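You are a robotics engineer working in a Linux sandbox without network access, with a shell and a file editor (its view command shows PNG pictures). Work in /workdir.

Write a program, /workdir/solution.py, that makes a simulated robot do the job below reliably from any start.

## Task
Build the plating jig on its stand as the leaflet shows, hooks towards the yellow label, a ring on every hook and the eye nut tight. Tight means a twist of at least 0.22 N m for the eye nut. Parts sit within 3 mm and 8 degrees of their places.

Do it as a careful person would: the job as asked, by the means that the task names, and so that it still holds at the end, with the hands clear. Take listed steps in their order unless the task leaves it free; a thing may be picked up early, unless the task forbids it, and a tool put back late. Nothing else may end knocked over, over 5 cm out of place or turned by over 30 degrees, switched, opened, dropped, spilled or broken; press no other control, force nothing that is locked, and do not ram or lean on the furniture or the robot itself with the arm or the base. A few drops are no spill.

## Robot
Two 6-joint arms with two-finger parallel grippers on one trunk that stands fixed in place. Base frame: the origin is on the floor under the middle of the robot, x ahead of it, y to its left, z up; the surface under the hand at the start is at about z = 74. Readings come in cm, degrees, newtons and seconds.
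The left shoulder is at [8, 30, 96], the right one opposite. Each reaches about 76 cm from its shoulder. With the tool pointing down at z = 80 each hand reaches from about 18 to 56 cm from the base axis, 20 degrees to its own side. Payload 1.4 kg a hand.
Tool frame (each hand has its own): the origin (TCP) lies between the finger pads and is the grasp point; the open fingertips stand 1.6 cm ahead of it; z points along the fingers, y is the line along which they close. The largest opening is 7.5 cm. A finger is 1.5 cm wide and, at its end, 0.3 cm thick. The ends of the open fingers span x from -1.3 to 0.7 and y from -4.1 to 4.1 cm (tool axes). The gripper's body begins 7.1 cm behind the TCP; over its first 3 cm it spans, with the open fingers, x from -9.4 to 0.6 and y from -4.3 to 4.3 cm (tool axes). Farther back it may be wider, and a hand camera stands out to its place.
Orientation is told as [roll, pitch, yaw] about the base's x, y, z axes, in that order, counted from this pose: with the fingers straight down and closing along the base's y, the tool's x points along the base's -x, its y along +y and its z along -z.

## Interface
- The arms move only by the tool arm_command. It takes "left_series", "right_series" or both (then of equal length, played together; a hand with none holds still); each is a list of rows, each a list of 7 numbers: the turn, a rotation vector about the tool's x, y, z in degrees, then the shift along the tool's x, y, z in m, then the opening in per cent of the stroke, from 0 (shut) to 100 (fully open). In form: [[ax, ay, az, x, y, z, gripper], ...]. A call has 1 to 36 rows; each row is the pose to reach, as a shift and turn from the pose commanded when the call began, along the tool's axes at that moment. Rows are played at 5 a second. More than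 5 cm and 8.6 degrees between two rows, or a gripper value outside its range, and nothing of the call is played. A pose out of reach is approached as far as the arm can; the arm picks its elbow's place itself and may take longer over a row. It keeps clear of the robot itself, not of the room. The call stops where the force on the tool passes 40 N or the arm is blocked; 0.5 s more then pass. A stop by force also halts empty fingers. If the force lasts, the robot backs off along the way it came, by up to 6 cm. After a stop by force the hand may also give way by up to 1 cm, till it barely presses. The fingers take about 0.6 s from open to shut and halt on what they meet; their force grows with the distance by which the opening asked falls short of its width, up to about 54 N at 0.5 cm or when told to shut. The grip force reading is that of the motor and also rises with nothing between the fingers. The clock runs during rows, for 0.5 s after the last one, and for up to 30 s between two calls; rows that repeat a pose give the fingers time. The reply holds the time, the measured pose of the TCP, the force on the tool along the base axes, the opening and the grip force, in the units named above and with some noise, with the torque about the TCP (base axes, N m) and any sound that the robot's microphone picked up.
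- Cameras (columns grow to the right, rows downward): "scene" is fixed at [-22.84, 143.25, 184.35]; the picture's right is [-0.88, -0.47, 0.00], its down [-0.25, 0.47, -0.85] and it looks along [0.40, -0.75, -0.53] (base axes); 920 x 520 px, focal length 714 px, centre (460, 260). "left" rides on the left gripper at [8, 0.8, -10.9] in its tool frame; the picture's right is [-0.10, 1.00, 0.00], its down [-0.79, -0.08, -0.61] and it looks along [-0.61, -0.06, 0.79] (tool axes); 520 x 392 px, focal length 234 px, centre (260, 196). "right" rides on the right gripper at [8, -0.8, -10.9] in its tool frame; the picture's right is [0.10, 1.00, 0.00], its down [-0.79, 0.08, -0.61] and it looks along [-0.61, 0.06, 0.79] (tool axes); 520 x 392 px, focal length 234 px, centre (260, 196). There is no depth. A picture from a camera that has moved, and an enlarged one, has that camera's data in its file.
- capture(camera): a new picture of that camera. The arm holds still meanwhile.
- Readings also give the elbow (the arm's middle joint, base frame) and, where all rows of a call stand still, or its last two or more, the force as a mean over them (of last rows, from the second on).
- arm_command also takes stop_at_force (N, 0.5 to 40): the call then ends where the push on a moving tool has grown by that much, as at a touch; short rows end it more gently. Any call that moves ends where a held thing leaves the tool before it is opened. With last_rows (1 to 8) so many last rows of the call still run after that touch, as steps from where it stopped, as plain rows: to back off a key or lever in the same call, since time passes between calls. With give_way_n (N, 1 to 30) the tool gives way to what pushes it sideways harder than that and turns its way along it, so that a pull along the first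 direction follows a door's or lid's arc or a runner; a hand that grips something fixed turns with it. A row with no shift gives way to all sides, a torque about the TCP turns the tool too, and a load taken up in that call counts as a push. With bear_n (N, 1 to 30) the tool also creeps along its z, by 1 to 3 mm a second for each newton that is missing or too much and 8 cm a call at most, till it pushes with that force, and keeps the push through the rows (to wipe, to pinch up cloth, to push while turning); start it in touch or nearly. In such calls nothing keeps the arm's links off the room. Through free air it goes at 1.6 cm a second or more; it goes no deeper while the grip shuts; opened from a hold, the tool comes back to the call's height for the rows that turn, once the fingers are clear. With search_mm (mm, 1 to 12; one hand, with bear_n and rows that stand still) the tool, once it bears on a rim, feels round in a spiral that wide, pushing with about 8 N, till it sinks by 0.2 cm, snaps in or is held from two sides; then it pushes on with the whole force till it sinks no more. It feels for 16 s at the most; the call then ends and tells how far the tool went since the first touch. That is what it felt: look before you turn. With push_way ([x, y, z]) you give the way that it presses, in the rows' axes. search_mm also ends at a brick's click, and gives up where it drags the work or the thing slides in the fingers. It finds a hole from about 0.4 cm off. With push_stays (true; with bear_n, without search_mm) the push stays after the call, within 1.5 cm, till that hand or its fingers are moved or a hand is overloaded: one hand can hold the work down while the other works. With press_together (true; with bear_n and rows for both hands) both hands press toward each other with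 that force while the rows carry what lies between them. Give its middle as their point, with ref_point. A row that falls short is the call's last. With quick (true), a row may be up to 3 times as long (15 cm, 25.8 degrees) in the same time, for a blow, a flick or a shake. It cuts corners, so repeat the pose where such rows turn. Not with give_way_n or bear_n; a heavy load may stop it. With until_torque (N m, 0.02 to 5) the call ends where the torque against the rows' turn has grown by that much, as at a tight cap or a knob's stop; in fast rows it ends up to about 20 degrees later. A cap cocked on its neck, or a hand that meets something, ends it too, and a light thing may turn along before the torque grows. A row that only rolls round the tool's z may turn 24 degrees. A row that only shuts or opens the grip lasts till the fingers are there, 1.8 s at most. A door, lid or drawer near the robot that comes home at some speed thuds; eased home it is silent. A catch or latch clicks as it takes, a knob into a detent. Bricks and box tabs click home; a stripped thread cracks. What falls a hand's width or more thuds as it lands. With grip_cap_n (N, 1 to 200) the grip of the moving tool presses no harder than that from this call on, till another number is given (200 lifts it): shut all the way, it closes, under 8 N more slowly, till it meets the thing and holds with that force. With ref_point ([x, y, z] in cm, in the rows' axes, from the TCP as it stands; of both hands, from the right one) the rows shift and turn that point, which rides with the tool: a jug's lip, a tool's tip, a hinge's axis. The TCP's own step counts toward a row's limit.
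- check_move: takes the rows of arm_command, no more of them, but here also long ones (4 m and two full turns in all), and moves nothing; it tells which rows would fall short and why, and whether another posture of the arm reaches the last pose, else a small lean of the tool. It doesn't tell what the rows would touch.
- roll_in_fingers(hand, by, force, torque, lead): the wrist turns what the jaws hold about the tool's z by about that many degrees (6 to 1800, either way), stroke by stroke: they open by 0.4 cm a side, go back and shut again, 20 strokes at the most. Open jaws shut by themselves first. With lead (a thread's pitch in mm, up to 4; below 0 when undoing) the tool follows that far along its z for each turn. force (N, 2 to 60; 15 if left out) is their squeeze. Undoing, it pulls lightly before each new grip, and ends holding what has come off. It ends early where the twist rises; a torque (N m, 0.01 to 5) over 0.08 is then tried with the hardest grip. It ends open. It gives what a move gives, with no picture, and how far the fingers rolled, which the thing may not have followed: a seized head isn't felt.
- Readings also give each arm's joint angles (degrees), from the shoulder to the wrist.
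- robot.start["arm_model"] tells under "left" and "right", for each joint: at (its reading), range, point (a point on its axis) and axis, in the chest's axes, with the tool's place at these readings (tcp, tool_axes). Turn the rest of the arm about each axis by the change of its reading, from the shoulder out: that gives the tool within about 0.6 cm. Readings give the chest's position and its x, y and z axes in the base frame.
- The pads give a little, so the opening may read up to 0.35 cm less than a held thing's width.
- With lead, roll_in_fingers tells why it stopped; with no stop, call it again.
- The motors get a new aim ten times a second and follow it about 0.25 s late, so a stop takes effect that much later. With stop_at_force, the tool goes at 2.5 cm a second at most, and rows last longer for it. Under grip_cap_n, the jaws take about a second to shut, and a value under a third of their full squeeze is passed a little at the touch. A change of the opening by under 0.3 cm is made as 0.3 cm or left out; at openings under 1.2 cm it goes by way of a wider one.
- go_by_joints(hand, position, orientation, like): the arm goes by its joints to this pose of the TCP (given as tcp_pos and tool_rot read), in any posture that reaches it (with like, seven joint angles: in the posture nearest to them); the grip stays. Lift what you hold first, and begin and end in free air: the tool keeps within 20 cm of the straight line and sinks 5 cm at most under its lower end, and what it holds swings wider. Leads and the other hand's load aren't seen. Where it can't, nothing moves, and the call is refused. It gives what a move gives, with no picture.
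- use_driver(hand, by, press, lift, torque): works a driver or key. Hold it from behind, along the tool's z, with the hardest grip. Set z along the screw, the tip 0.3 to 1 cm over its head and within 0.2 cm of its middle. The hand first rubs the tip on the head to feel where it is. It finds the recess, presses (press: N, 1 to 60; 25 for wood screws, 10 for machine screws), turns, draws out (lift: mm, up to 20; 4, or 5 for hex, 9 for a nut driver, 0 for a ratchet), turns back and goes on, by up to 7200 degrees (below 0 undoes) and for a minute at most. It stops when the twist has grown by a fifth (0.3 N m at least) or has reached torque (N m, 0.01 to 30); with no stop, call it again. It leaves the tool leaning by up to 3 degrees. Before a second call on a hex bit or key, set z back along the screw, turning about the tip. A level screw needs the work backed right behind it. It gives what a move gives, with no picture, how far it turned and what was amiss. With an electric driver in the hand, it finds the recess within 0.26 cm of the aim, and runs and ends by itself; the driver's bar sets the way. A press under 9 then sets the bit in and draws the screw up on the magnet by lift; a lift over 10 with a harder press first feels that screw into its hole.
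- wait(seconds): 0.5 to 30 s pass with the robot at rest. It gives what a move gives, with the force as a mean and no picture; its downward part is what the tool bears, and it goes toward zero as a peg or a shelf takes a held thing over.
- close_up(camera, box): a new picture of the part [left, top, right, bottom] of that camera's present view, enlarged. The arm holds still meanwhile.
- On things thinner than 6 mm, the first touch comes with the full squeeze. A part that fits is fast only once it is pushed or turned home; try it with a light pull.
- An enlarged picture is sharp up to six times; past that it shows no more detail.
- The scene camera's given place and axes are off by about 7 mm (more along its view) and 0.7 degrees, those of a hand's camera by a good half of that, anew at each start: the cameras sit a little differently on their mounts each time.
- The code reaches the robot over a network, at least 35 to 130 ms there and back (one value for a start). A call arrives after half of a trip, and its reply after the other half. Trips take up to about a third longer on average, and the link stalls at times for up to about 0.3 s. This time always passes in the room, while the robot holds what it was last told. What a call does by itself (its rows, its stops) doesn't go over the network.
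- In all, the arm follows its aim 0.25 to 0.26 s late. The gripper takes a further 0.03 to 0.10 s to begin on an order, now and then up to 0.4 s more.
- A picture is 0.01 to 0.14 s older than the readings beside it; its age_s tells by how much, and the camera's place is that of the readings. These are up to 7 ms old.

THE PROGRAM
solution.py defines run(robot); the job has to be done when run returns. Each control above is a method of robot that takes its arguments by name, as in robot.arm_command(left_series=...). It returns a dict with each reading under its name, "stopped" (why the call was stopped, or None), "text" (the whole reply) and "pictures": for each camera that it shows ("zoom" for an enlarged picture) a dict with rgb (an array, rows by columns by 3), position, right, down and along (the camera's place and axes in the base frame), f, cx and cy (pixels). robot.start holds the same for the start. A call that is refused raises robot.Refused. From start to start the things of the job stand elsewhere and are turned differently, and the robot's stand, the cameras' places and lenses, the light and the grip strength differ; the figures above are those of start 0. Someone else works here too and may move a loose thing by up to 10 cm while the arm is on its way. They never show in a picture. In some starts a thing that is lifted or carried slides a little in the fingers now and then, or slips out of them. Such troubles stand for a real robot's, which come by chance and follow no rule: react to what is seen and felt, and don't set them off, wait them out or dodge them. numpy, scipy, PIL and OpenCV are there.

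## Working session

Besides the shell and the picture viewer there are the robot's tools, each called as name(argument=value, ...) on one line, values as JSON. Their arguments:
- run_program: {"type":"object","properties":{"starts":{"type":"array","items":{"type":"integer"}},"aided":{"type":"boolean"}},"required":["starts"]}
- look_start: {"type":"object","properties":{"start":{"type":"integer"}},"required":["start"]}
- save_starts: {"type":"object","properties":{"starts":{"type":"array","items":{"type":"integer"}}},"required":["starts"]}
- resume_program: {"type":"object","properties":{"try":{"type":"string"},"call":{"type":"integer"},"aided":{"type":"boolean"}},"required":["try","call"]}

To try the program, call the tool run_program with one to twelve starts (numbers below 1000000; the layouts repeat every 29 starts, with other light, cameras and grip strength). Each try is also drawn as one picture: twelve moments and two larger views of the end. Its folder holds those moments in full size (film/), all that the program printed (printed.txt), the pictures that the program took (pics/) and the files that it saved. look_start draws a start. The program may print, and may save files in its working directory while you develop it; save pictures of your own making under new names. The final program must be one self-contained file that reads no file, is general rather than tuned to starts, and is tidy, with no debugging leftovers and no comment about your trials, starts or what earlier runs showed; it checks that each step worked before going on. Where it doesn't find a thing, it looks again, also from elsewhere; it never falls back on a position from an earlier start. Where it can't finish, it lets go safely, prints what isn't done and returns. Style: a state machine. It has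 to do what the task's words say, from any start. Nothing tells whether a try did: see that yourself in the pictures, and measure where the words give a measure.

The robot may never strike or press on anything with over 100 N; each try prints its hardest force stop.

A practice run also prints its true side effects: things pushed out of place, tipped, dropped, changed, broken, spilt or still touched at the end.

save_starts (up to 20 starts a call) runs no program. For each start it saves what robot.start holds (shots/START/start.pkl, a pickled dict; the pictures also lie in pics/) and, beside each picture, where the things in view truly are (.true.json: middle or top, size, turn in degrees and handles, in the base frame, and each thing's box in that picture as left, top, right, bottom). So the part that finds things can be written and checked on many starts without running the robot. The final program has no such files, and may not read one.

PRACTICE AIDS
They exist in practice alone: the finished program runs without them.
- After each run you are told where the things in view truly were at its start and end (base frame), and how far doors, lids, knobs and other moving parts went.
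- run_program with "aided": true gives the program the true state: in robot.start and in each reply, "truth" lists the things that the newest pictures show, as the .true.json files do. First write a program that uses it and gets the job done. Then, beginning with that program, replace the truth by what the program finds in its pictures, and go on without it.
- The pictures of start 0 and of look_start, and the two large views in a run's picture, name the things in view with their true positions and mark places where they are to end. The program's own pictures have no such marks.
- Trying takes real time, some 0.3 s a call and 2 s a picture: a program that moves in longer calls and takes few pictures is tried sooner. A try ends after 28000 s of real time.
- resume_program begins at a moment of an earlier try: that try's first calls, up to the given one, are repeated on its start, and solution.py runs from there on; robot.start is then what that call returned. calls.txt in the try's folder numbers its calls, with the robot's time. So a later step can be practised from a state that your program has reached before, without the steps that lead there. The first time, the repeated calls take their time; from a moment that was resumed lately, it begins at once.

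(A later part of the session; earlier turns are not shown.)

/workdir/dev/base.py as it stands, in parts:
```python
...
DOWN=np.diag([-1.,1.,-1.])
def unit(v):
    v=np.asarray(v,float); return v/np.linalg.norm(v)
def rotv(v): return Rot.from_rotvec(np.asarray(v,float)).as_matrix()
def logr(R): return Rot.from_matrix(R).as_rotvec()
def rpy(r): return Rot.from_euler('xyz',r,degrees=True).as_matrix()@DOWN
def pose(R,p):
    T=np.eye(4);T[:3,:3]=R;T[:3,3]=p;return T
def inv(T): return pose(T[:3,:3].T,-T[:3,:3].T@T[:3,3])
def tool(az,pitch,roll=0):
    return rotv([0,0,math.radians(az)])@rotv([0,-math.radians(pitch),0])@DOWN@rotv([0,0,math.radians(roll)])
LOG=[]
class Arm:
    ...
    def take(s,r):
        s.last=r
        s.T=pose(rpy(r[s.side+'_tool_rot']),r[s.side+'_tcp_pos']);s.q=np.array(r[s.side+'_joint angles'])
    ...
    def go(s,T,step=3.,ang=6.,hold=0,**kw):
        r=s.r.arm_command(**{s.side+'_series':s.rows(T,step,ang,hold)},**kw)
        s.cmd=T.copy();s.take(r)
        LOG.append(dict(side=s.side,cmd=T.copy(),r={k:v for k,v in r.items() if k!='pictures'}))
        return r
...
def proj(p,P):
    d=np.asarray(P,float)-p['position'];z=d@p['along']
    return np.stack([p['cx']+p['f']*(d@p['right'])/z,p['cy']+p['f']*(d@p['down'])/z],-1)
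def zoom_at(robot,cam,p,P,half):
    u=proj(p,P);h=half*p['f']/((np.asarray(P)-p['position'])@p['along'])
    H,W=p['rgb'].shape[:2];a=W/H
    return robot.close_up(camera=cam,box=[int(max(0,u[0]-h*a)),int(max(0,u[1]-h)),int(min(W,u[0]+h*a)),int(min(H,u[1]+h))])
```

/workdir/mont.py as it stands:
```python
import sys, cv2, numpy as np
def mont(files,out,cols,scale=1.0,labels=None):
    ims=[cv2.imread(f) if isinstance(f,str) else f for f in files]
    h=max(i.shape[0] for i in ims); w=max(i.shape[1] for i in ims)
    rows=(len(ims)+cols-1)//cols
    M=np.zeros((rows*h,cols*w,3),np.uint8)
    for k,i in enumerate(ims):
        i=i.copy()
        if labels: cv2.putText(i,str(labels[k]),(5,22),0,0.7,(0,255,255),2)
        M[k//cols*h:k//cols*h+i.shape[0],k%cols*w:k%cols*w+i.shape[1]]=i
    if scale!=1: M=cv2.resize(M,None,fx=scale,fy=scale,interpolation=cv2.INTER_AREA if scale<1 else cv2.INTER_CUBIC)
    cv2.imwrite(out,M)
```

```bash
cd /workdir; cat > dev/kin.py <<'E'
LIM=np.array([[-148,173],[-88,118],[2,175],[-88,88],[2,178],[-118,118]],float)
SGN={'left':1.,'right':-1.}
UPPER,FORE,FORE_UP,WRIST,HAND,HAND_OFF=26.4,24.5,6.0,7.4,16.63,4.4
def rmat(axis,a):
    c,s=np.cos(a),np.sin(a);R=np.zeros(a.shape+(3,3));i,j=(axis+1)%3,(axis+2)%3
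    R[...,axis,axis]=1;R[...,i,i]=c;R[...,j,j]=c;R[...,i,j]=-s;R[...,j,i]=s
    return R
def chain(side,Q):
    g=SGN[side];a=np.radians(np.atleast_2d(Q))
    R1=rmat(2,-g*a[:,0]);S=np.array([6,30*g,96.])+R1@[2.,0,0]
    R2=R1@rmat(1,a[:,1]);E=S+R2@[0,0,UPPER]
    R3=R2@rmat(1,a[:,2]-math.pi/2);W=E+R3@[FORE,0,FORE_UP]
    R4=R3@rmat(1,a[:,3]-math.pi/2);V=W+R4@[0,0,-WRIST]
    R5=R4@rmat(0,g*(a[:,4]-math.pi/2));R6=R5@rmat(2,g*a[:,5])
    P=V+R6@[-HAND_OFF,0,-HAND]
    return (S,E,W,V,P),(R1,R2,R3,R4,R5,R6@DOWN)
def fk(side,q):
    P,R=chain(side,q);return pose(R[5][0],P[4][0])
def ik(side,T,margin=3.):
    g=SGN[side];R=T[:3,:3];V=T[:3,3]-R@[HAND_OFF,0,HAND]-[6,30*g,96]
    az=math.atan2(V[1],V[0]);Rl=rotv([0,0,-az])@R;z=Rl[:,2]
    b=math.atan2(-z[0],-z[2]);r=math.hypot(V[0],V[1])-2+WRIST*math.sin(b);h=V[2]+WRIST*math.cos(b)
    L=math.hypot(FORE,FORE_UP);d=math.hypot(r,h);c=(d*d-UPPER**2-L*L)/(2*UPPER*L)
    if abs(c)>0.995: return None
    e=math.acos(c);q2=math.atan2(r,h)-math.atan2(L*math.sin(e),UPPER+L*math.cos(e));q3=e+math.atan2(FORE_UP,FORE)
    q4=b-q2-q3+math.pi;q4=(q4+math.pi)%(2*math.pi)-math.pi
    s=math.asin(np.clip(z[1],-1,1));M=(rotv([0,b,0])@rotv([s,0,0])).T@Rl@DOWN
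    q=np.degrees([-g*az,q2,q3,q4,g*s+math.pi/2,g*math.atan2(M[1,0],M[0,0])])
    return q if np.all(q>=LIM[:,0]+margin) and np.all(q<=LIM[:,1]-margin) else None
def goq(A,q1,hold=1):
    q0=ik(A.side,A.cmd,-5);n=max(1,int(np.ceil(np.abs(q1-q0).max()/4)))
    rows=[]
    for k in range(1,n+1):
        rows.append(fk(A.side,q0+(q1-q0)*k/n))
    rows+=[rows[-1]]*hold
    while rows:
        part,rows=rows[:36],rows[36:];I=inv(A.cmd);S=[]
        for T in part:
            D=I@T;S.append([float(x) for x in list(np.degrees(logr(D[:3,:3])))+list(D[:3,3]/100)+[A.grip]])
        r=A.r.arm_command(**{A.side+'_series':S});A.cmd=part[-1];A.take(r)
        if r['stopped']: print('STOP',r['stopped'])
    return r
CAM={'left':np.array([[-0.097,-0.787,-0.61,8.0],[0.995,-0.077,-0.059,0.78],[0,-0.612,0.79,-10.96],[0,0,0,1]]),
     'right':np.array([[0.097,-0.787,-0.61,8.0],[0.995,0.077,0.059,-0.78],[0,-0.612,0.79,-10.96],[0,0,0,1]])}
def snap(A,tag,box=None):
    r=A.r.capture(camera=A.side) if box is None else A.r.close_up(camera=A.side,box=box)
    p=list(r['pictures'].values())[0]
    LOG.append(dict(tag=tag,side=A.side,pic=p,cmd=A.cmd.copy(),r={k:v for k,v in A.last.items() if k!='pictures'},truth=r.get('truth')))
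    return p
E
cat > dev/e2.py <<'E'
def survey(side,n,seed):
    rng=np.random.default_rng(seed);out=[];S=np.array([53.8,8.5,80])
    while len(out)<n:
        g=SGN[side]
        P=np.array([rng.uniform(28,50),rng.uniform(8,34) if g>0 else rng.uniform(-25,5),rng.uniform(88,106)])
        T=pose(tool(rng.uniform(-90,90),rng.uniform(-10,60),rng.uniform(-90,90)),P);q=ik(side,T,6)
        if q is None: continue
        C=T@CAM[side];ok=True
        for d in ([5,7.5,-5],[5,-7.5,-5],[-5,7.5,-5],[-5,-7.5,-5],[0,0,10]):
            v=inv(C)@np.r_[S+d,1];u=v[:2]/v[2]*234+[260,196]
            if v[2]<5 or not(15<u[0]<505 and 10<u[1]<165): ok=False
        pts=(T@np.array([[0,0,2,1],[-9,6,-7,1],[-9,-6,-7,1],[9,0,-11,1],[0,6,-6,1],[0,-6,-6,1]]).T).T
        if ok and pts[:,0].max()<47 and pts[:,2].min()>86: out.append(q)
    return out
def run(robot):
    L=Arm(robot,'left');R=Arm(robot,'right');sc=robot.start['pictures']['scene']
    snap(L,'s');snap(R,'s')
    home={A.side:ik(A.side,A.T) for A in (L,R)}
    L.go(pose(tool(0,10),[36,30,98]))
    P=np.array([44,32,108.]);v=unit(P-sc['position']);z=unit(np.array([1,-.2,0])-v*(v@[1,-.2,0]))
    for g in (0,100):
      for Rm in (np.array([v,np.cross(z,v),z]).T,np.array([np.cross(v,z),v,z]).T):
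        T=pose(Rm,P);L.grip=g;goq(L,ik('left',T),4)
        for c,h in ((-1.5,4),(-9,14)):
            r=zoom_at(robot,'scene',sc,L.T[:3,3]+L.T[:3,:3]@[0,0,c],h);LOG.append(dict(tag='hand',pic=r['pictures']['zoom'],T=L.T.copy(),g=g))
    for A in (L,R):
        for q in survey(A.side,16,1):
            goq(A,q,2);snap(A,'survey')
        goq(A,home[A.side])
    pickle.dump(LOG,open('log.pkl','wb'))
E
cat dev/base.py dev/kin.py dev/e2.py > solution.py
python3 - <<'E'
exec(open('solution.py').read())
np.set_printoptions(precision=1,suppress=True,linewidth=150)
log=pickle.load(open('runs/006_start3/log.pkl','rb'))
for l in log[:6]:
  for side in SGN:
    r=l['r'];q=np.array(r[side+'_joint angles'])[[0,1,3,4,5,6]];T=fk(side,q)
    print((T[:3,3]-r[side+'_tcp_pos'])*10,np.degrees(logr(T[:3,:3]@rpy(r[side+'_tool_rot']).T)),ik(side,T,-1)-q)
for s in SGN:
    t=time.time();Q=np.array(survey(s,16,1));print(Q,time.time()-t)
    for a,b in zip(Q,Q[1:]):
        P,R=chain(s,np.linspace(a,b,20));print(P[4][:,0].max().round(),P[4][:,2].min().round(),end='; ')
E
```

```text
[-0.1  0.1 -0.4] [-0.   0.1  0. ] [ 0. -0.  0. -0.  0.  0.]
[0.1 0.3 0. ] [-0.   0.   0.1] [-0. -0. -0.  0.  0. -0.]
[0.  0.3 0.1] [-0.  -0.1  0.1] [ 0.  0.  0. -0.  0. -0.]
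[0.1 0.2 0. ] [-0.   0.   0.1] [-0. -0. -0.  0.  0. -0.]
[0.2 0.2 0.2] [-0.1 -0.   0. ] [ 0. -0.  0. -0.  0.  0.]
[0.  0.2 0. ] [-0.   0.   0.1] [-0. -0. -0.  0.  0. -0.]
[ 0.1 -0.3  0.6] [ 0.1 -0.1 -0.1] [ 0.  0.  0.  0. -0.  0.]
[0.  0.2 0. ] [-0.   0.   0.1] [-0. -0. -0.  0.  0. -0.]
[-0.1 -0.2  0.4] [-0.  -0.  -0.1] [ 0. -0.  0.  0. -0.  0.]
[0.  0.2 0. ] [-0.   0.   0.1] [-0. -0. -0.  0.  0. -0.]
[-0.3  0.  -0.5] [-0.   0.1 -0. ] [ 0.  0. -0.  0.  0.  0.]
[0.  0.2 0. ] [-0.   0.   0.1] [-0. -0. -0.  0.  0. -0.]
[[ -19.8  -16.3  113.4   56.7   66.1  -18. ]
 [  42.2  -23.9  132.2   28.5  105.5   -3.1]
 [  20.6   -2.8   96.9   76.7   86.4  -79.4]
 [  18.6  -15.8  116.    39.    80.7   12.9]
 [   6.8  -40.5  150.9   41.1   78.3 -110.3]
 [ -22.1    1.4  135.5   16.9   55.1   11.7]
 [   3.9    1.8   87.9   72.5   73.9  -86.2]
 [  30.8    6.3   92.7   65.3   88.5  -45.7]
 [  45.2  -28.3  166.4   -7.5  120.2   85.8]
 [  29.4    1.   103.4   50.7   97.4  -65.9]
 [  -7.   -25.6  111.7   68.4   59.8  -65.1]
 [ -37.    -9.9  134.5   52.3   33.8  -11.8]
 [  31.     6.9   92.1   61.4   93.3  -47.7]
 [  34.7  -44.2  161.6    4.8  102.6   82.4]
 [  58.9    4.9  105.6   50.6  128.3   -4. ]
 [  15.7  -20.8  131.8   23.8   79.8  -57.3]] 0.05304121971130371
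34.0 98.0; 34.0 98.0; 35.0 101.0; 35.0 92.0; 37.0 88.0; 41.0 88.0; 40.0 100.0; 36.0 89.0; 40.0 89.0; 40.0 100.0; 30.0 95.0; 39.0 95.0; 39.0 95.0; 31.0 95.0; 38.0 98.0; [[ -4.5 -18.6 115.6  59.3  43.  -64.1]
 [ 28.8 -44.6 132.6  41.9  80.8 -88.7]
 [ 55.8  10.8 102.9  25.1 123.  -22.7]
 [ 29.9 -22.9 125.7  39.   79.5  56.3]
 [ 37.8 -17.6 143.6   9.5  85.  -91.9]
 [  2.    3.2  86.   78.7  78.8  25.2]
 [ 52.3  20.3  92.5  31.7 110.  -49.3]
 [ 33.5 -27.6 134.2  19.6  86.2 -86.8]
 [ 34.3  11.7  76.4  75.3 100.4  59.8]
 [ 43.   22.7  80.4  59.7  83.7 -54.5]
 [ 29.2 -18.6 122.8  39.9  83.6  42.8]
 [  8.1  -0.7 117.8  33.9  63.9  44.9]
 [ 46.9  -5.  100.8  43.1  89.5  12.3]
 [ 14.5 -17.5 105.2  78.3  72.8 -96.4]
 [ 19.6  -5.  126.9  11.7  56.6  36.8]
 [-10.3  16.  117.3  39.5  39.    1.2]] 0.06195187568664551
32.0 103.0; 38.0 100.0; 38.0 99.0; 35.0 94.0; 37.0 94.0; 42.0 97.0; 41.0 97.0; 37.0 103.0; 38.0 97.0; 38.0 97.0; 38.0 97.0; 38.0 97.0; 32.0 104.0; 36.0 98.0; 37.0 91.0; 
```

run_program(starts=[3,32], aided=true)

```text
start 3: the program crashed; ended at 11 s after 7 calls; force stops 0; side effects: none; picture: runs/007_start3/film.png
truly, at the start (base frame, cm): spacer tube middle [38.9, -3.3, 77.0], turned -166.0 degrees; hook bar middle [31.2, 43.8, 74.8], turned 73.0 degrees; large ring middle [41.4, -13.7, 77.4], turned -90.0 degrees; large ring middle [45.2, -13.7, 77.4], turned -90.0 degrees; large ring middle [49.4, -13.7, 77.4], turned -90.0 degrees; large ring middle [54.0, -13.7, 77.4], turned -90.0 degrees; spacer tube middle [38.1, 12.9, 77.0], turned 155.0 degrees; hook bar middle [43.7, 49.4, 74.8], turned -90.0 degrees; triangle ring middle [41.2, -21.5, 77.1], turned -90.0 degrees; triangle ring middle [45.4, -21.5, 77.1], turned -90.0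 degrees; triangle ring middle [49.6, -21.5, 77.1], turned -90.0 degrees; triangle ring middle [53.8, -21.5, 77.1], turned -90.0 degrees; spacer tube middle [33.4, -17.4, 77.0], turned 158.0 degrees; hook bar middle [61.6, 27.5, 74.8], turned -35.0 degrees; small ring middle [41.0, -29.3, 76.7], turned -90.0 degrees; small ring middle [45.2, -29.3, 76.7], turned -90.0 degrees
truly, at the end (base frame, cm): spacer tube middle [38.9, -3.3, 77.0], turned -166.0 degrees; hook bar middle [31.2, 43.8, 74.8], turned 73.0 degrees; large ring middle [41.4, -13.7, 77.4], turned -90.0 degrees; large ring middle [45.2, -13.7, 77.4], turned -90.0 degrees; large ring middle [49.4, -13.7, 77.4], turned -90.0 degrees; large ring middle [54.0, -13.7, 77.4], turned -90.0 degrees; spacer tube middle [38.1, 12.9, 77.0], turned 155.0 degrees; hook bar middle [43.7, 49.4, 74.8], turned -90.0 degrees; triangle ring middle [41.2, -21.5, 77.1], turned -90.0 degrees; triangle ring middle [45.4, -21.5, 77.1], turned -90.0 degrees; triangle ring middle [49.6, -21.5, 77.1], turned -90.0 degrees; triangle ring middle [53.8, -21.5, 77.1], turned -90.0 degrees; spacer tube middle [33.4, -17.4, 77.0], turned 158.0 degrees; hook bar middle [61.6, 27.5, 74.8], turned -35.0 degrees; small ring middle [41.0, -29.3, 76.7], turned -90.0 degrees; small ring middle [45.2, -29.3, 76.7], turned -90.0 degrees
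Traceback (most recent call last):
  File "solution.py", line 112, in run
    T=pose(Rm,P);L.grip=g;goq(L,ik('left',T),4)
                          ~~~^^^^^^^^^^^^^^^^^^
  File "solution.py", line 71, in goq
    q0=ik(A.side,A.cmd,-5);n=max(1,int(np.ceil(np.abs(q1-q0).max()/4)))
                                                      ~~^~~
TypeError: unsupported operand type(s) for -: 'NoneType' and 'float'

start 32: the program crashed; ended at 2 s after 3 calls; force stops 0; side effects: none; picture: runs/007_start32/film.png
truly, at the start (base frame, cm): spacer tube middle [38.9, -3.3, 77.0], turned -166.0 degrees; hook bar middle [31.2, 43.8, 74.8], turned 73.0 degrees; large ring middle [41.4, -13.7, 77.4], turned -90.0 degrees; large ring middle [45.2, -13.7, 77.4], turned -90.0 degrees; large ring middle [49.4, -13.7, 77.4], turned -90.0 degrees; large ring middle [54.0, -13.7, 77.4], turned -90.0 degrees; spacer tube middle [38.1, 12.9, 77.0], turned 155.0 degrees; hook bar middle [43.7, 49.4, 74.8], turned -90.0 degrees; triangle ring middle [41.2, -21.5, 77.1], turned -90.0 degrees; triangle ring middle [45.4, -21.5, 77.1], turned -90.0 degrees; triangle ring middle [49.6, -21.5, 77.1], turned -90.0 degrees; triangle ring middle [53.8, -21.5, 77.1], turned -90.0 degrees; spacer tube middle [33.4, -17.4, 77.0], turned 158.0 degrees; hook bar middle [61.6, 27.5, 74.8], turned -35.0 degrees; small ring middle [41.0, -29.3, 76.7], turned -90.0 degrees; small ring middle [45.2, -29.3, 76.7], turned -90.0 degrees
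truly, at the end (base frame, cm): spacer tube middle [38.9, -3.3, 77.0], turned -166.0 degrees; hook bar middle [31.2, 43.8, 74.8], turned 73.0 degrees; large ring middle [41.4, -13.7, 77.4], turned -90.0 degrees; large ring middle [45.2, -13.7, 77.4], turned -90.0 degrees; large ring middle [49.4, -13.7, 77.4], turned -90.0 degrees; spacer tube middle [38.1, 12.9, 77.0], turned 155.0 degrees; hook bar middle [43.7, 49.4, 74.8], turned -90.0 degrees; triangle ring middle [41.2, -21.5, 77.1], turned -90.0 degrees; triangle ring middle [45.4, -21.5, 77.1], turned -90.0 degrees; triangle ring middle [49.6, -21.5, 77.1], turned -90.0 degrees; triangle ring middle [53.8, -21.5, 77.1], turned -90.0 degrees; spacer tube middle [33.4, -17.4, 77.0], turned 158.0 degrees; hook bar middle [61.6, 27.5, 74.8], turned -35.0 degrees; small ring middle [41.0, -29.3, 76.7], turned -90.0 degrees; small ring middle [45.2, -29.3, 76.7], turned -90.0 degrees; small ring middle [49.4, -29.3, 76.7], turned -90.0 degrees
Traceback (most recent call last):
  File "solution.py", line 112, in run
    T=pose(Rm,P);L.grip=g;goq(L,ik('left',T),4)
                          ~~~^^^^^^^^^^^^^^^^^^
  File "solution.py", line 71, in goq
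    q0=ik(A.side,A.cmd,-5);n=max(1,int(np.ceil(np.abs(q1-q0).max()/4)))
                                                      ~~^~~
TypeError: unsupported operand type(s) for -: 'NoneType' and 'float'
```

```bash
cd /workdir; python3 - <<'E'
s=open('dev/e2.py').read()
a=s.index("    P=np.array([44,32,108.])");b=s.index("        for c,h in")
s=s[:a]+"""    P=np.array([44,36,106.]);v=unit(P-sc['position'])
    for g in (0,100):
      for kind in (0,1):
        best=None
        for z0 in ([1,-.2,0],[1,.3,0],[1,-.8,0],[1,.8,0]):
          z=unit(np.array(z0)-v*(v@z0))
          for w in (v,-v):
            T=pose(np.array([w,np.cross(z,w),z]).T if kind else np.array([np.cross(w,z),w,z]).T,P);q=ik('left',T)
            if q is not None and best is None: best=q
        if best is None: continue
        L.grip=g;goq(L,best,4)
"""+s[b:]
open('dev/e2.py','w').write(s)
E
cat dev/base.py dev/kin.py dev/e2.py > solution.py
```

```text
(no output)
```

run_program(starts=[3,32], aided=true)

```text
start 3: the program ran to its end; ended at 219 s after 86 calls; force stops 0; side effects: none; picture: runs/008_start3/film.png
truly, at the start (base frame, cm): spacer tube middle [38.9, -3.3, 77.0], turned -166.0 degrees; hook bar middle [31.2, 43.8, 74.8], turned 73.0 degrees; large ring middle [41.4, -13.7, 77.4], turned -90.0 degrees; large ring middle [45.2, -13.7, 77.4], turned -90.0 degrees; large ring middle [49.4, -13.7, 77.4], turned -90.0 degrees; large ring middle [54.0, -13.7, 77.4], turned -90.0 degrees; spacer tube middle [38.1, 12.9, 77.0], turned 155.0 degrees; hook bar middle [43.7, 49.4, 74.8], turned -90.0 degrees; triangle ring middle [41.2, -21.5, 77.1], turned -90.0 degrees; triangle ring middle [45.4, -21.5, 77.1], turned -90.0 degrees; triangle ring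 middle [49.6, -21.5, 77.1], turned -90.0 degrees; triangle ring middle [53.8, -21.5, 77.1], turned -90.0 degrees; spacer tube middle [33.4, -17.4, 77.0], turned 158.0 degrees; hook bar middle [61.6, 27.5, 74.8], turned -35.0 degrees; small ring middle [41.0, -29.3, 76.7], turned -90.0 degrees; small ring middle [45.2, -29.3, 76.7], turned -90.0 degrees
truly, at the end (base frame, cm): spacer tube middle [38.9, -3.3, 77.0], turned -166.0 degrees; hook bar middle [31.2, 43.8, 74.8], turned 73.0 degrees; large ring middle [41.4, -13.7, 77.4], turned -90.0 degrees; large ring middle [45.2, -13.7, 77.4], turned -90.0 degrees; large ring middle [49.4, -13.7, 77.4], turned -90.0 degrees; large ring middle [54.0, -13.7, 77.4], turned -90.0 degrees; spacer tube middle [38.1, 12.9, 77.0], turned 155.0 degrees; hook bar middle [43.7, 49.4, 74.8], turned -90.0 degrees; triangle ring middle [41.2, -21.5, 77.1], turned -90.0 degrees; triangle ring middle [45.4, -21.5, 77.1], turned -90.0 degrees; triangle ring middle [49.6, -21.5, 77.1], turned -90.0 degrees; triangle ring middle [53.8, -21.5, 77.1], turned -90.0 degrees; spacer tube middle [33.4, -17.4, 77.0], turned 158.0 degrees; hook bar middle [61.6, 27.5, 74.8], turned -35.0 degrees; small ring middle [41.0, -29.3, 76.7], turned -90.0 degrees; small ring middle [45.2, -29.3, 76.7], turned -90.0 degrees

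start 32: the program ran to its end; ended at 213 s after 85 calls; force stops 0; side effects: none; picture: runs/008_start32/film.png
truly, at the start (base frame, cm): spacer tube middle [38.9, -3.3, 77.0], turned -166.0 degrees; hook bar middle [31.2, 43.8, 74.8], turned 73.0 degrees; large ring middle [41.4, -13.7, 77.4], turned -90.0 degrees; large ring middle [45.2, -13.7, 77.4], turned -90.0 degrees; large ring middle [49.4, -13.7, 77.4], turned -90.0 degrees; large ring middle [54.0, -13.7, 77.4], turned -90.0 degrees; spacer tube middle [38.1, 12.9, 77.0], turned 155.0 degrees; hook bar middle [43.7, 49.4, 74.8], turned -90.0 degrees; triangle ring middle [41.2, -21.5, 77.1], turned -90.0 degrees; triangle ring middle [45.4, -21.5, 77.1], turned -90.0 degrees; triangle ring middle [49.6, -21.5, 77.1], turned -90.0 degrees; triangle ring middle [53.8, -21.5, 77.1], turned -90.0 degrees; spacer tube middle [33.4, -17.4, 77.0], turned 158.0 degrees; hook bar middle [61.6, 27.5, 74.8], turned -35.0 degrees; small ring middle [41.0, -29.3, 76.7], turned -90.0 degrees; small ring middle [45.2, -29.3, 76.7], turned -90.0 degrees
truly, at the end (base frame, cm): spacer tube middle [38.9, -3.3, 77.0], turned -166.0 degrees; hook bar middle [31.2, 43.8, 74.8], turned 73.0 degrees; large ring middle [41.4, -13.7, 77.4], turned -90.0 degrees; large ring middle [45.2, -13.7, 77.4], turned -90.0 degrees; large ring middle [49.4, -13.7, 77.4], turned -90.0 degrees; large ring middle [54.0, -13.7, 77.4], turned -90.0 degrees; spacer tube middle [38.1, 12.9, 77.0], turned 155.0 degrees; hook bar middle [43.7, 49.4, 74.8], turned -90.0 degrees; triangle ring middle [41.2, -21.5, 77.1], turned -90.0 degrees; triangle ring middle [45.4, -21.5, 77.1], turned -90.0 degrees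; triangle ring middle [49.6, -21.5, 77.1], turned -90.0 degrees; triangle ring middle [53.8, -21.5, 77.1], turned -90.0 degrees; spacer tube middle [33.4, -17.4, 77.0], turned 158.0 degrees; hook bar middle [61.6, 27.5, 74.8], turned -35.0 degrees; small ring middle [41.0, -29.3, 76.7], turned -90.0 degrees; small ring middle [45.2, -29.3, 76.7], turned -90.0 degrees
```

```bash
cd /workdir; ls -l --time-style=full-iso runs/008*/log.pkl runs/008*/pics/000_left.png; python3 -c "
from mont import *
import pickle
L=pickle.load(open('runs/008_start3/log.pkl','rb'))
H=[l for l in L if l.get('tag')=='hand'];print(len(H))
mont([h['pic']['rgb'][:,:,::-1].copy() for h in H[:6]],'v/a.png',2)
"
```

```text
-rw-r--r-- 1 agent agent 32521142 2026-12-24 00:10:04.758366674 +0000 runs/008_start3/log.pkl
-rw-r--r-- 1 agent agent   299726 1970-01-01 00:00:00.000000000 +0000 runs/008_start3/pics/000_left.png
-rw-r--r-- 1 agent agent 32521197 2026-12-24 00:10:02.858366604 +0000 runs/008_start32/log.pkl
-rw-r--r-- 1 agent agent   250767 1970-01-01 00:00:00.000000000 +0000 runs/008_start32/pics/000_left.png
8
```

View /workdir/v/a.png

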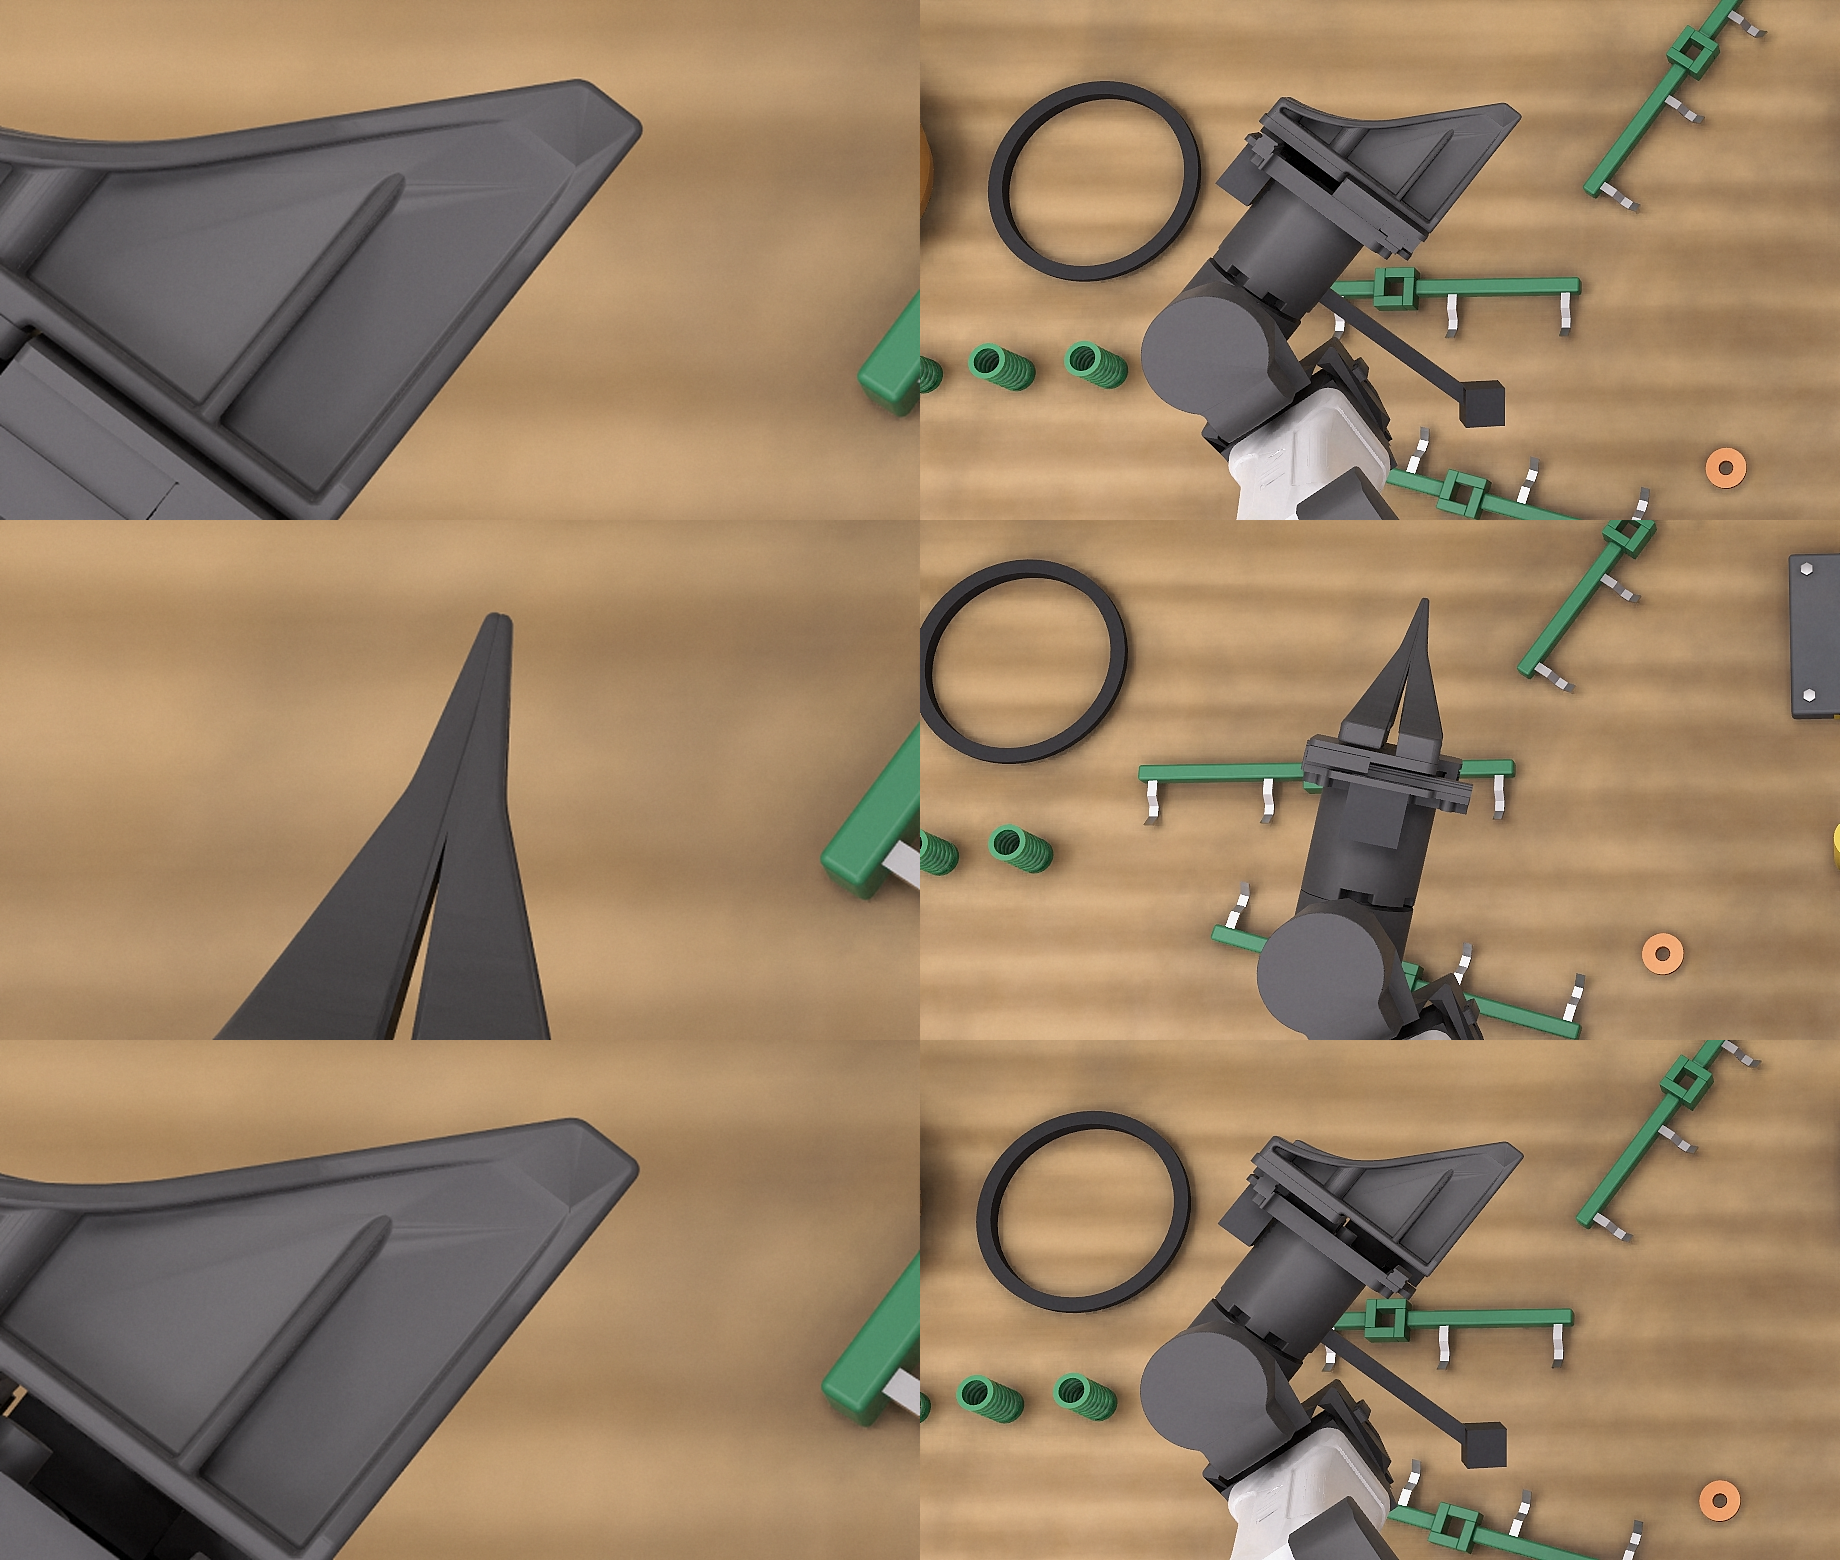

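```bash
cd /workdir; python3 -c "
from mont import *
import pickle
exec(open('dev/base.py').read())
L=pickle.load(open('runs/008_start3/log.pkl','rb'))
H=[l for l in L if l.get('tag')=='survey']
ims=[]
for h in H[0:32:4]:
    im=h['pic']['rgb'][:,:,::-1].copy()
    for d in ([4.8,7.3,75.3],[4.8,-7.3,75.3],[-4.8,7.3,75.3],[-4.8,-7.3,75.3],[0,0,100]):
        u=proj(h['pic'],np.array(d)+[53.8,8.5,0]);cv2.circle(im,tuple(int(x) for x in u),2,(255,0,255),-1)
    for t in ([38.9,-3.3,80],[38.1,12.9,80],[33.4,-17.4,80]):
        u=proj(h['pic'],t);cv2.circle(im,tuple(int(x) for x in u),2,(0,0,255),-1)
    ims.append(im)
mont(ims[:6],'v/b.png',3)
print([ (t['name'],t.get('box')) for t in (H[0]['truth'] if isinstance(H[0]['truth'],list) else H[0]['truth']['things'])])
"
```

```text
[('spacer tube', None), ('hook bar', None), ('large ring', None), ('large ring', None), ('large ring', None), ('large ring', None), ('spacer tube', None), ('hook bar', None), ('triangle ring', None), ('triangle ring', None), ('triangle ring', None), ('triangle ring', None), ('spacer tube', None), ('hook bar', None), ('small ring', None), ('small ring', None)]
```

View /workdir/v/b.png

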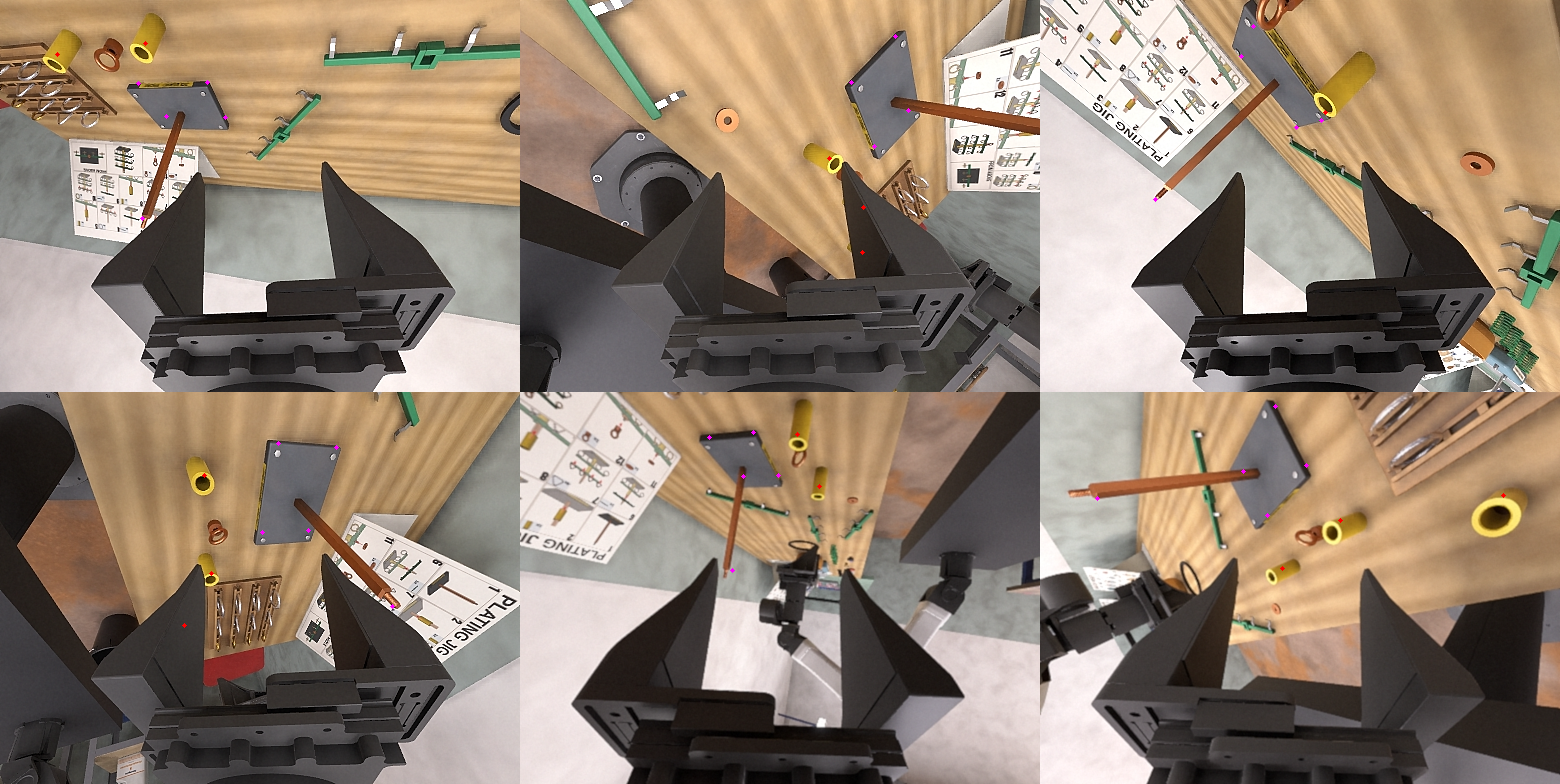

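```bash
cd /workdir; cat > /tmp/f.py <<'E'
exec(open('dev/base.py').read())
from mont import *
L=pickle.load(open('runs/008_start3/log.pkl','rb'))
H=[l for l in L if l.get('tag')=='hand']
def rect(h,axes,off,S,x0,x1,z0,z1,dx=0,dz=0,rot=0):
    X,Z=np.meshgrid(np.arange(x0,x1,1/S),np.arange(z1,z0,-1/S))
    c,s=math.cos(math.radians(rot)),math.sin(math.radians(rot))
    Zr=Z-1.6
    P=np.zeros(X.shape+(3,));P[...,axes]=c*X-s*Zr+dx;P[...,2]=s*X+c*Zr+1.6+dz
    u=proj(h['pic'],P@h['T'][:3,:3].T+h['T'][:3,3]).astype(np.float32)
    im=cv2.remap(h['pic']['rgb'][:,:,::-1].copy(),u[...,0]-.5,u[...,1]-.5,cv2.INTER_CUBIC)
    for x in range(int(np.ceil(x0)),int(x1)+1):
        cv2.line(im,(int((x-x0)*S),0),(int((x-x0)*S),im.shape[0]),(255,255,0) if x==0 else (200,120,0),1);cv2.putText(im,str(x),(int((x-x0)*S)+2,12),0,.4,(0,0,0))
    for z in range(int(np.ceil(z0)),int(z1)+1):
        cv2.line(im,(0,int((z1-z)*S)),(im.shape[1],int((z1-z)*S)),(255,255,0) if z==0 else (200,120,0),1);cv2.putText(im,str(z),(0,int((z1-z)*S)-2),0,.4,(0,0,0))
    return im
import sys
a=rect(H[1],0,0,32,-12,11,-20,3);b=rect(H[3],1,0,32,-8,8,-20,3);c=rect(H[7],1,0,32,-8,8,-20,3)
cv2.imwrite('v/a.png',np.hstack([a,b,c]))
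E
python3 /tmp/f.py 2>&1 || PYTHONPATH=. python3 /tmp/f.py
```

```text
(no output)
```

View /workdir/v/a.png

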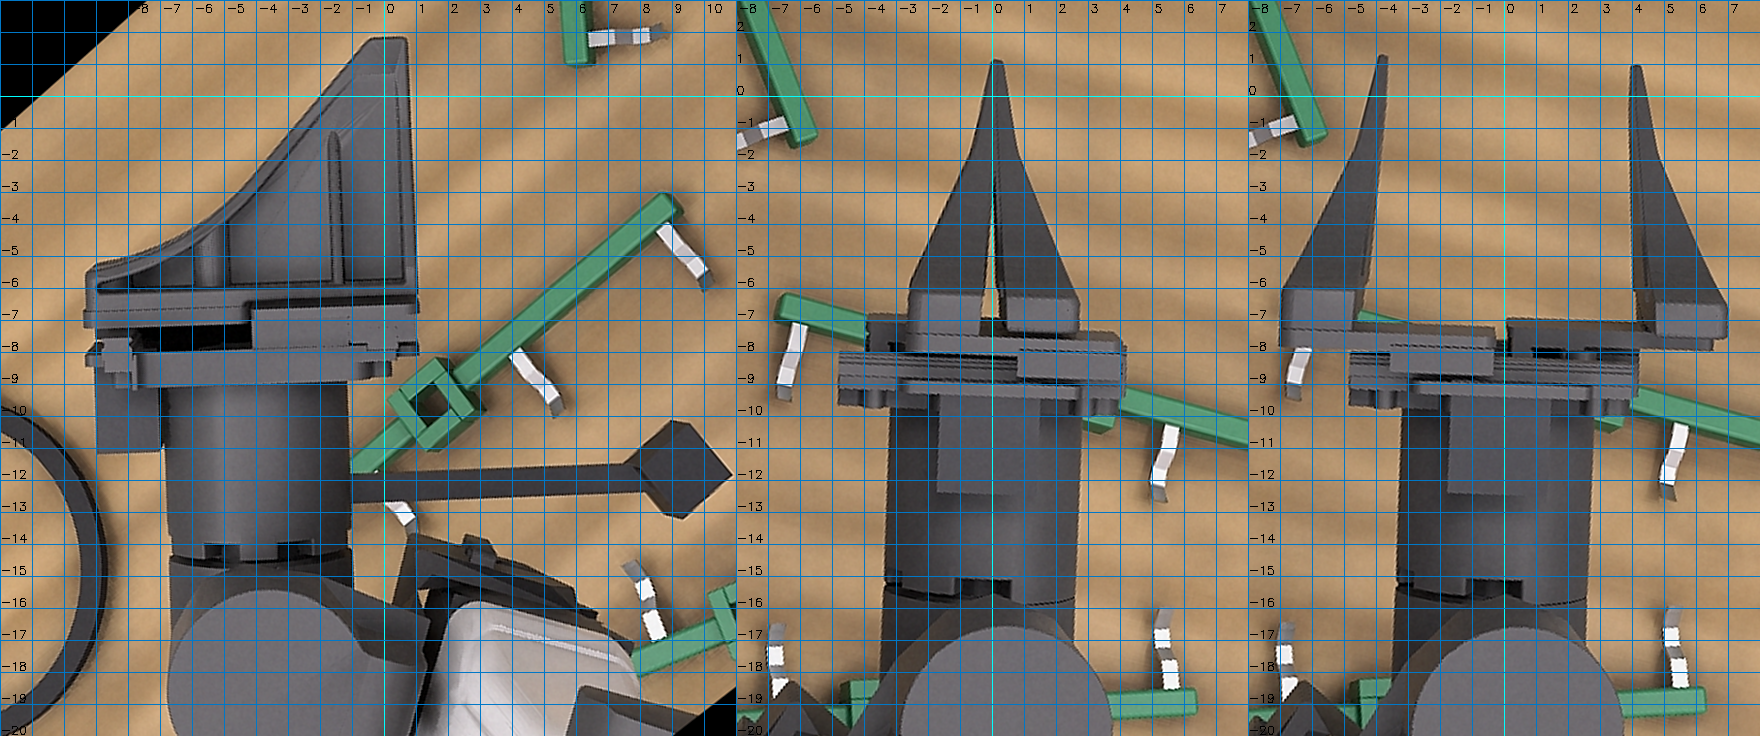

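```bash
cd /workdir; cat > /tmp/f.py <<'E'
exec(open('dev/base.py').read())
import json,glob
from mont import *
np.set_printoptions(precision=2,suppress=True,linewidth=170)
def chroma(rgb):
    l=np.log(rgb.astype(np.float32)+6);return l[...,0]-l[...,1],l[...,1]-l[...,2],l.mean(-1)
ims=[]
for s in list(range(0,32)):
    d=pickle.load(open(f'shots/{s}/start.pkl','rb'));o=[]
    for c in ('scene','left','right'):
        p=d['pictures'][c];X,Y=np.meshgrid(np.arange(30,62,.5),np.arange(-5,50,.5))
        u=proj(p,np.stack([X,Y,X*0+74],-1).reshape(-1,3)).astype(int);H,W=p['rgb'].shape[:2]
        u=u[(u[:,0]>=0)&(u[:,0]<W)&(u[:,1]>=0)&(u[:,1]<H)]
        px=p['rgb'][u[:,1],u[:,0]];a,b,l=chroma(px);k=(a>.08)&(a<.5)&(b>.15)&(b<.7)&(l>4.2)
        o+=[np.median(px[k],0).astype(int),np.array([np.median(a[k]),np.median(b[k])])]
    if s<14: print(s,*o)
    if s in (0,1,2,8,11,14):
        a,b,l=chroma(cv2.GaussianBlur(d['pictures']['left']['rgb'],(0,0),.7))
        h,_,_=np.histogram2d(b.ravel(),a.ravel(),bins=(300,300),range=((-.5,2.5),(-1.3,1.7)))
        im=cv2.cvtColor((np.clip(np.log1p(h)*70,0,255)).astype(np.uint8),cv2.COLOR_GRAY2BGR)
        cv2.line(im,(130,0),(130,300),(0,0,255));cv2.line(im,(0,50),(300,50),(0,0,255));ims.append(im)
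mont(ims,'v/a.png',6)
E
PYTHONPATH=. python3 /tmp/f.py 2>/dev/null
```

```text
(no output)
```

View /workdir/v/a.png

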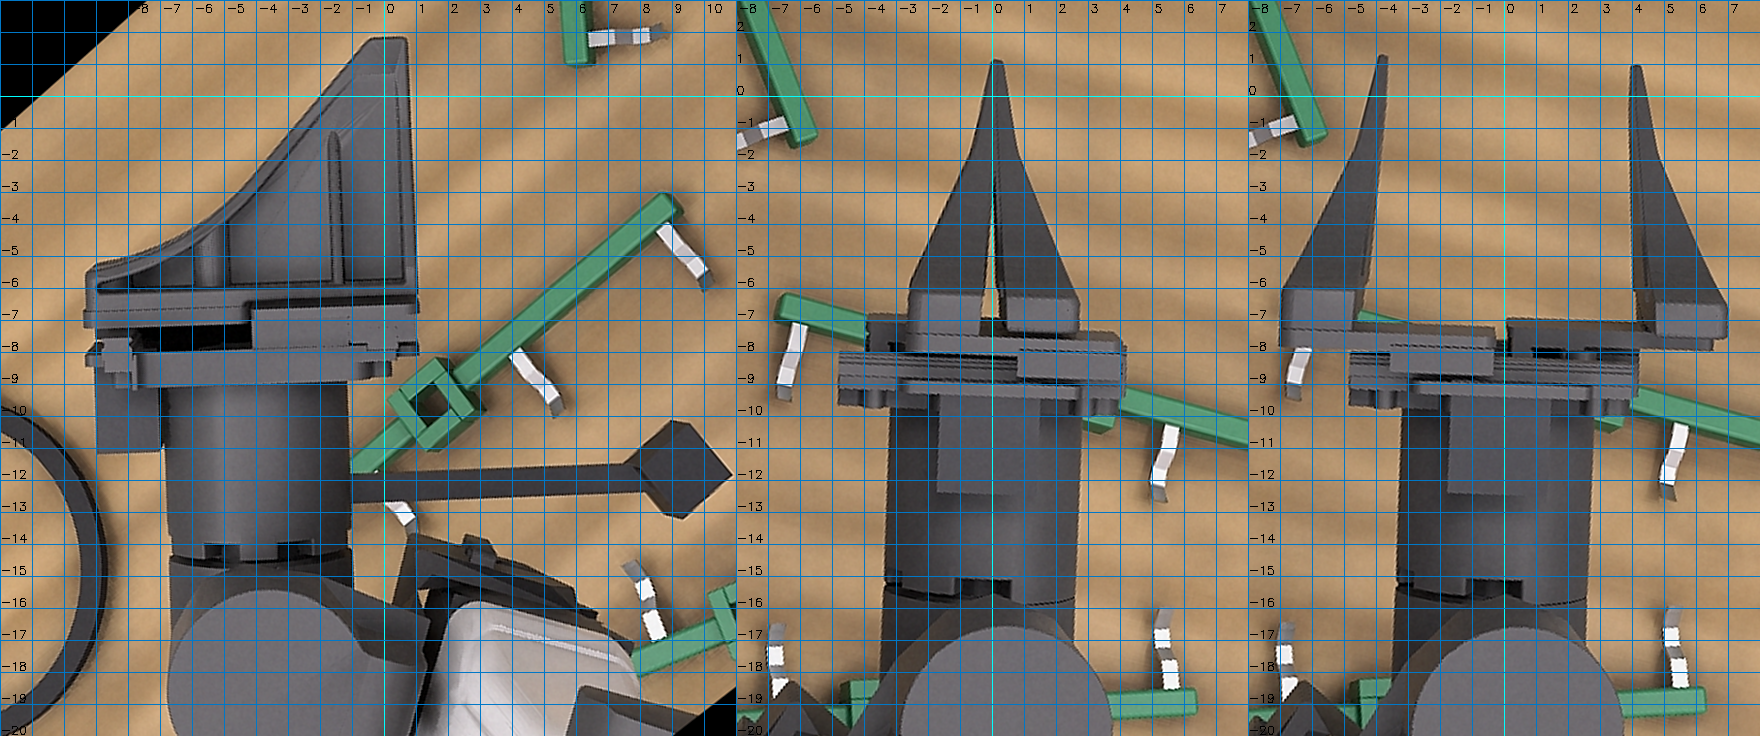

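```bash
cd /workdir; PYTHONPATH=. python3 /tmp/f.py 2>&1 | tail -20
```

```text
Traceback (most recent call last):
  File "/tmp/f.py", line 1, in <module>
    exec(open('dev/base.py').read())
    ~~~~^^^^^^^^^^^^^^^^^^^^^^^^^^^^
  File "<string>", line 2, in <module>
ModuleNotFoundError: No module named 'cv2'
```

```bash
cd /workdir; echo $PYTHONPATH; python3 -W ignore /tmp/f.py 2>&1 | tail -20
```

```text
0 [161 132  95] [0.18 0.31] [202 164 118] [0.2  0.32] [211 174 127] [0.18 0.3 ]
1 [181 135  90] [0.28 0.39] [157 123  83] [0.23 0.37] [189 145  99] [0.25 0.36]
2 [195 154 104] [0.23 0.37] [227 178 117] [0.23 0.39] [193 157 110] [0.2  0.35]
3 [167 135  99] [0.21 0.29] [181 146 106] [0.21 0.31] [214 170 123] [0.22 0.3 ]
4 [154 124  91] [0.2  0.29] [206 164 115] [0.22 0.34] [201 158 111] [0.22 0.33]
5 [179 141  97] [0.23 0.35] [195 152 106] [0.23 0.34] [185 148 107] [0.21 0.31]
6 [183 150 109] [0.19 0.3 ] [212 177 131] [0.17 0.29] [189 156 115] [0.18 0.29]
7 [175 140  95] [0.21 0.36] [220 186 131] [0.16 0.32] [199 156 108] [0.23 0.35]
8 [128 101  69] [0.23 0.35] [171 134  92] [0.23 0.36] [200 160 112] [0.21 0.33]
9 [173 141 103] [0.2  0.29] [184 151 115] [0.19 0.26] [222 187 140] [0.17 0.28]
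10 [152 126  91] [0.17 0.31] [198 167 122] [0.16 0.3 ] [213 175 123] [0.19 0.34]
11 [161 117  80] [0.3  0.36] [173 135  96] [0.24 0.33] [231 160 107] [0.35 0.39]
12 [174 143 101] [0.19 0.33] [226 185 130] [0.19 0.33] [254 220 151] [0.13 0.36]
13 [168 131  88] [0.24 0.37] [240 185 125] [0.24 0.37] [204 166 114] [0.19 0.36]
```

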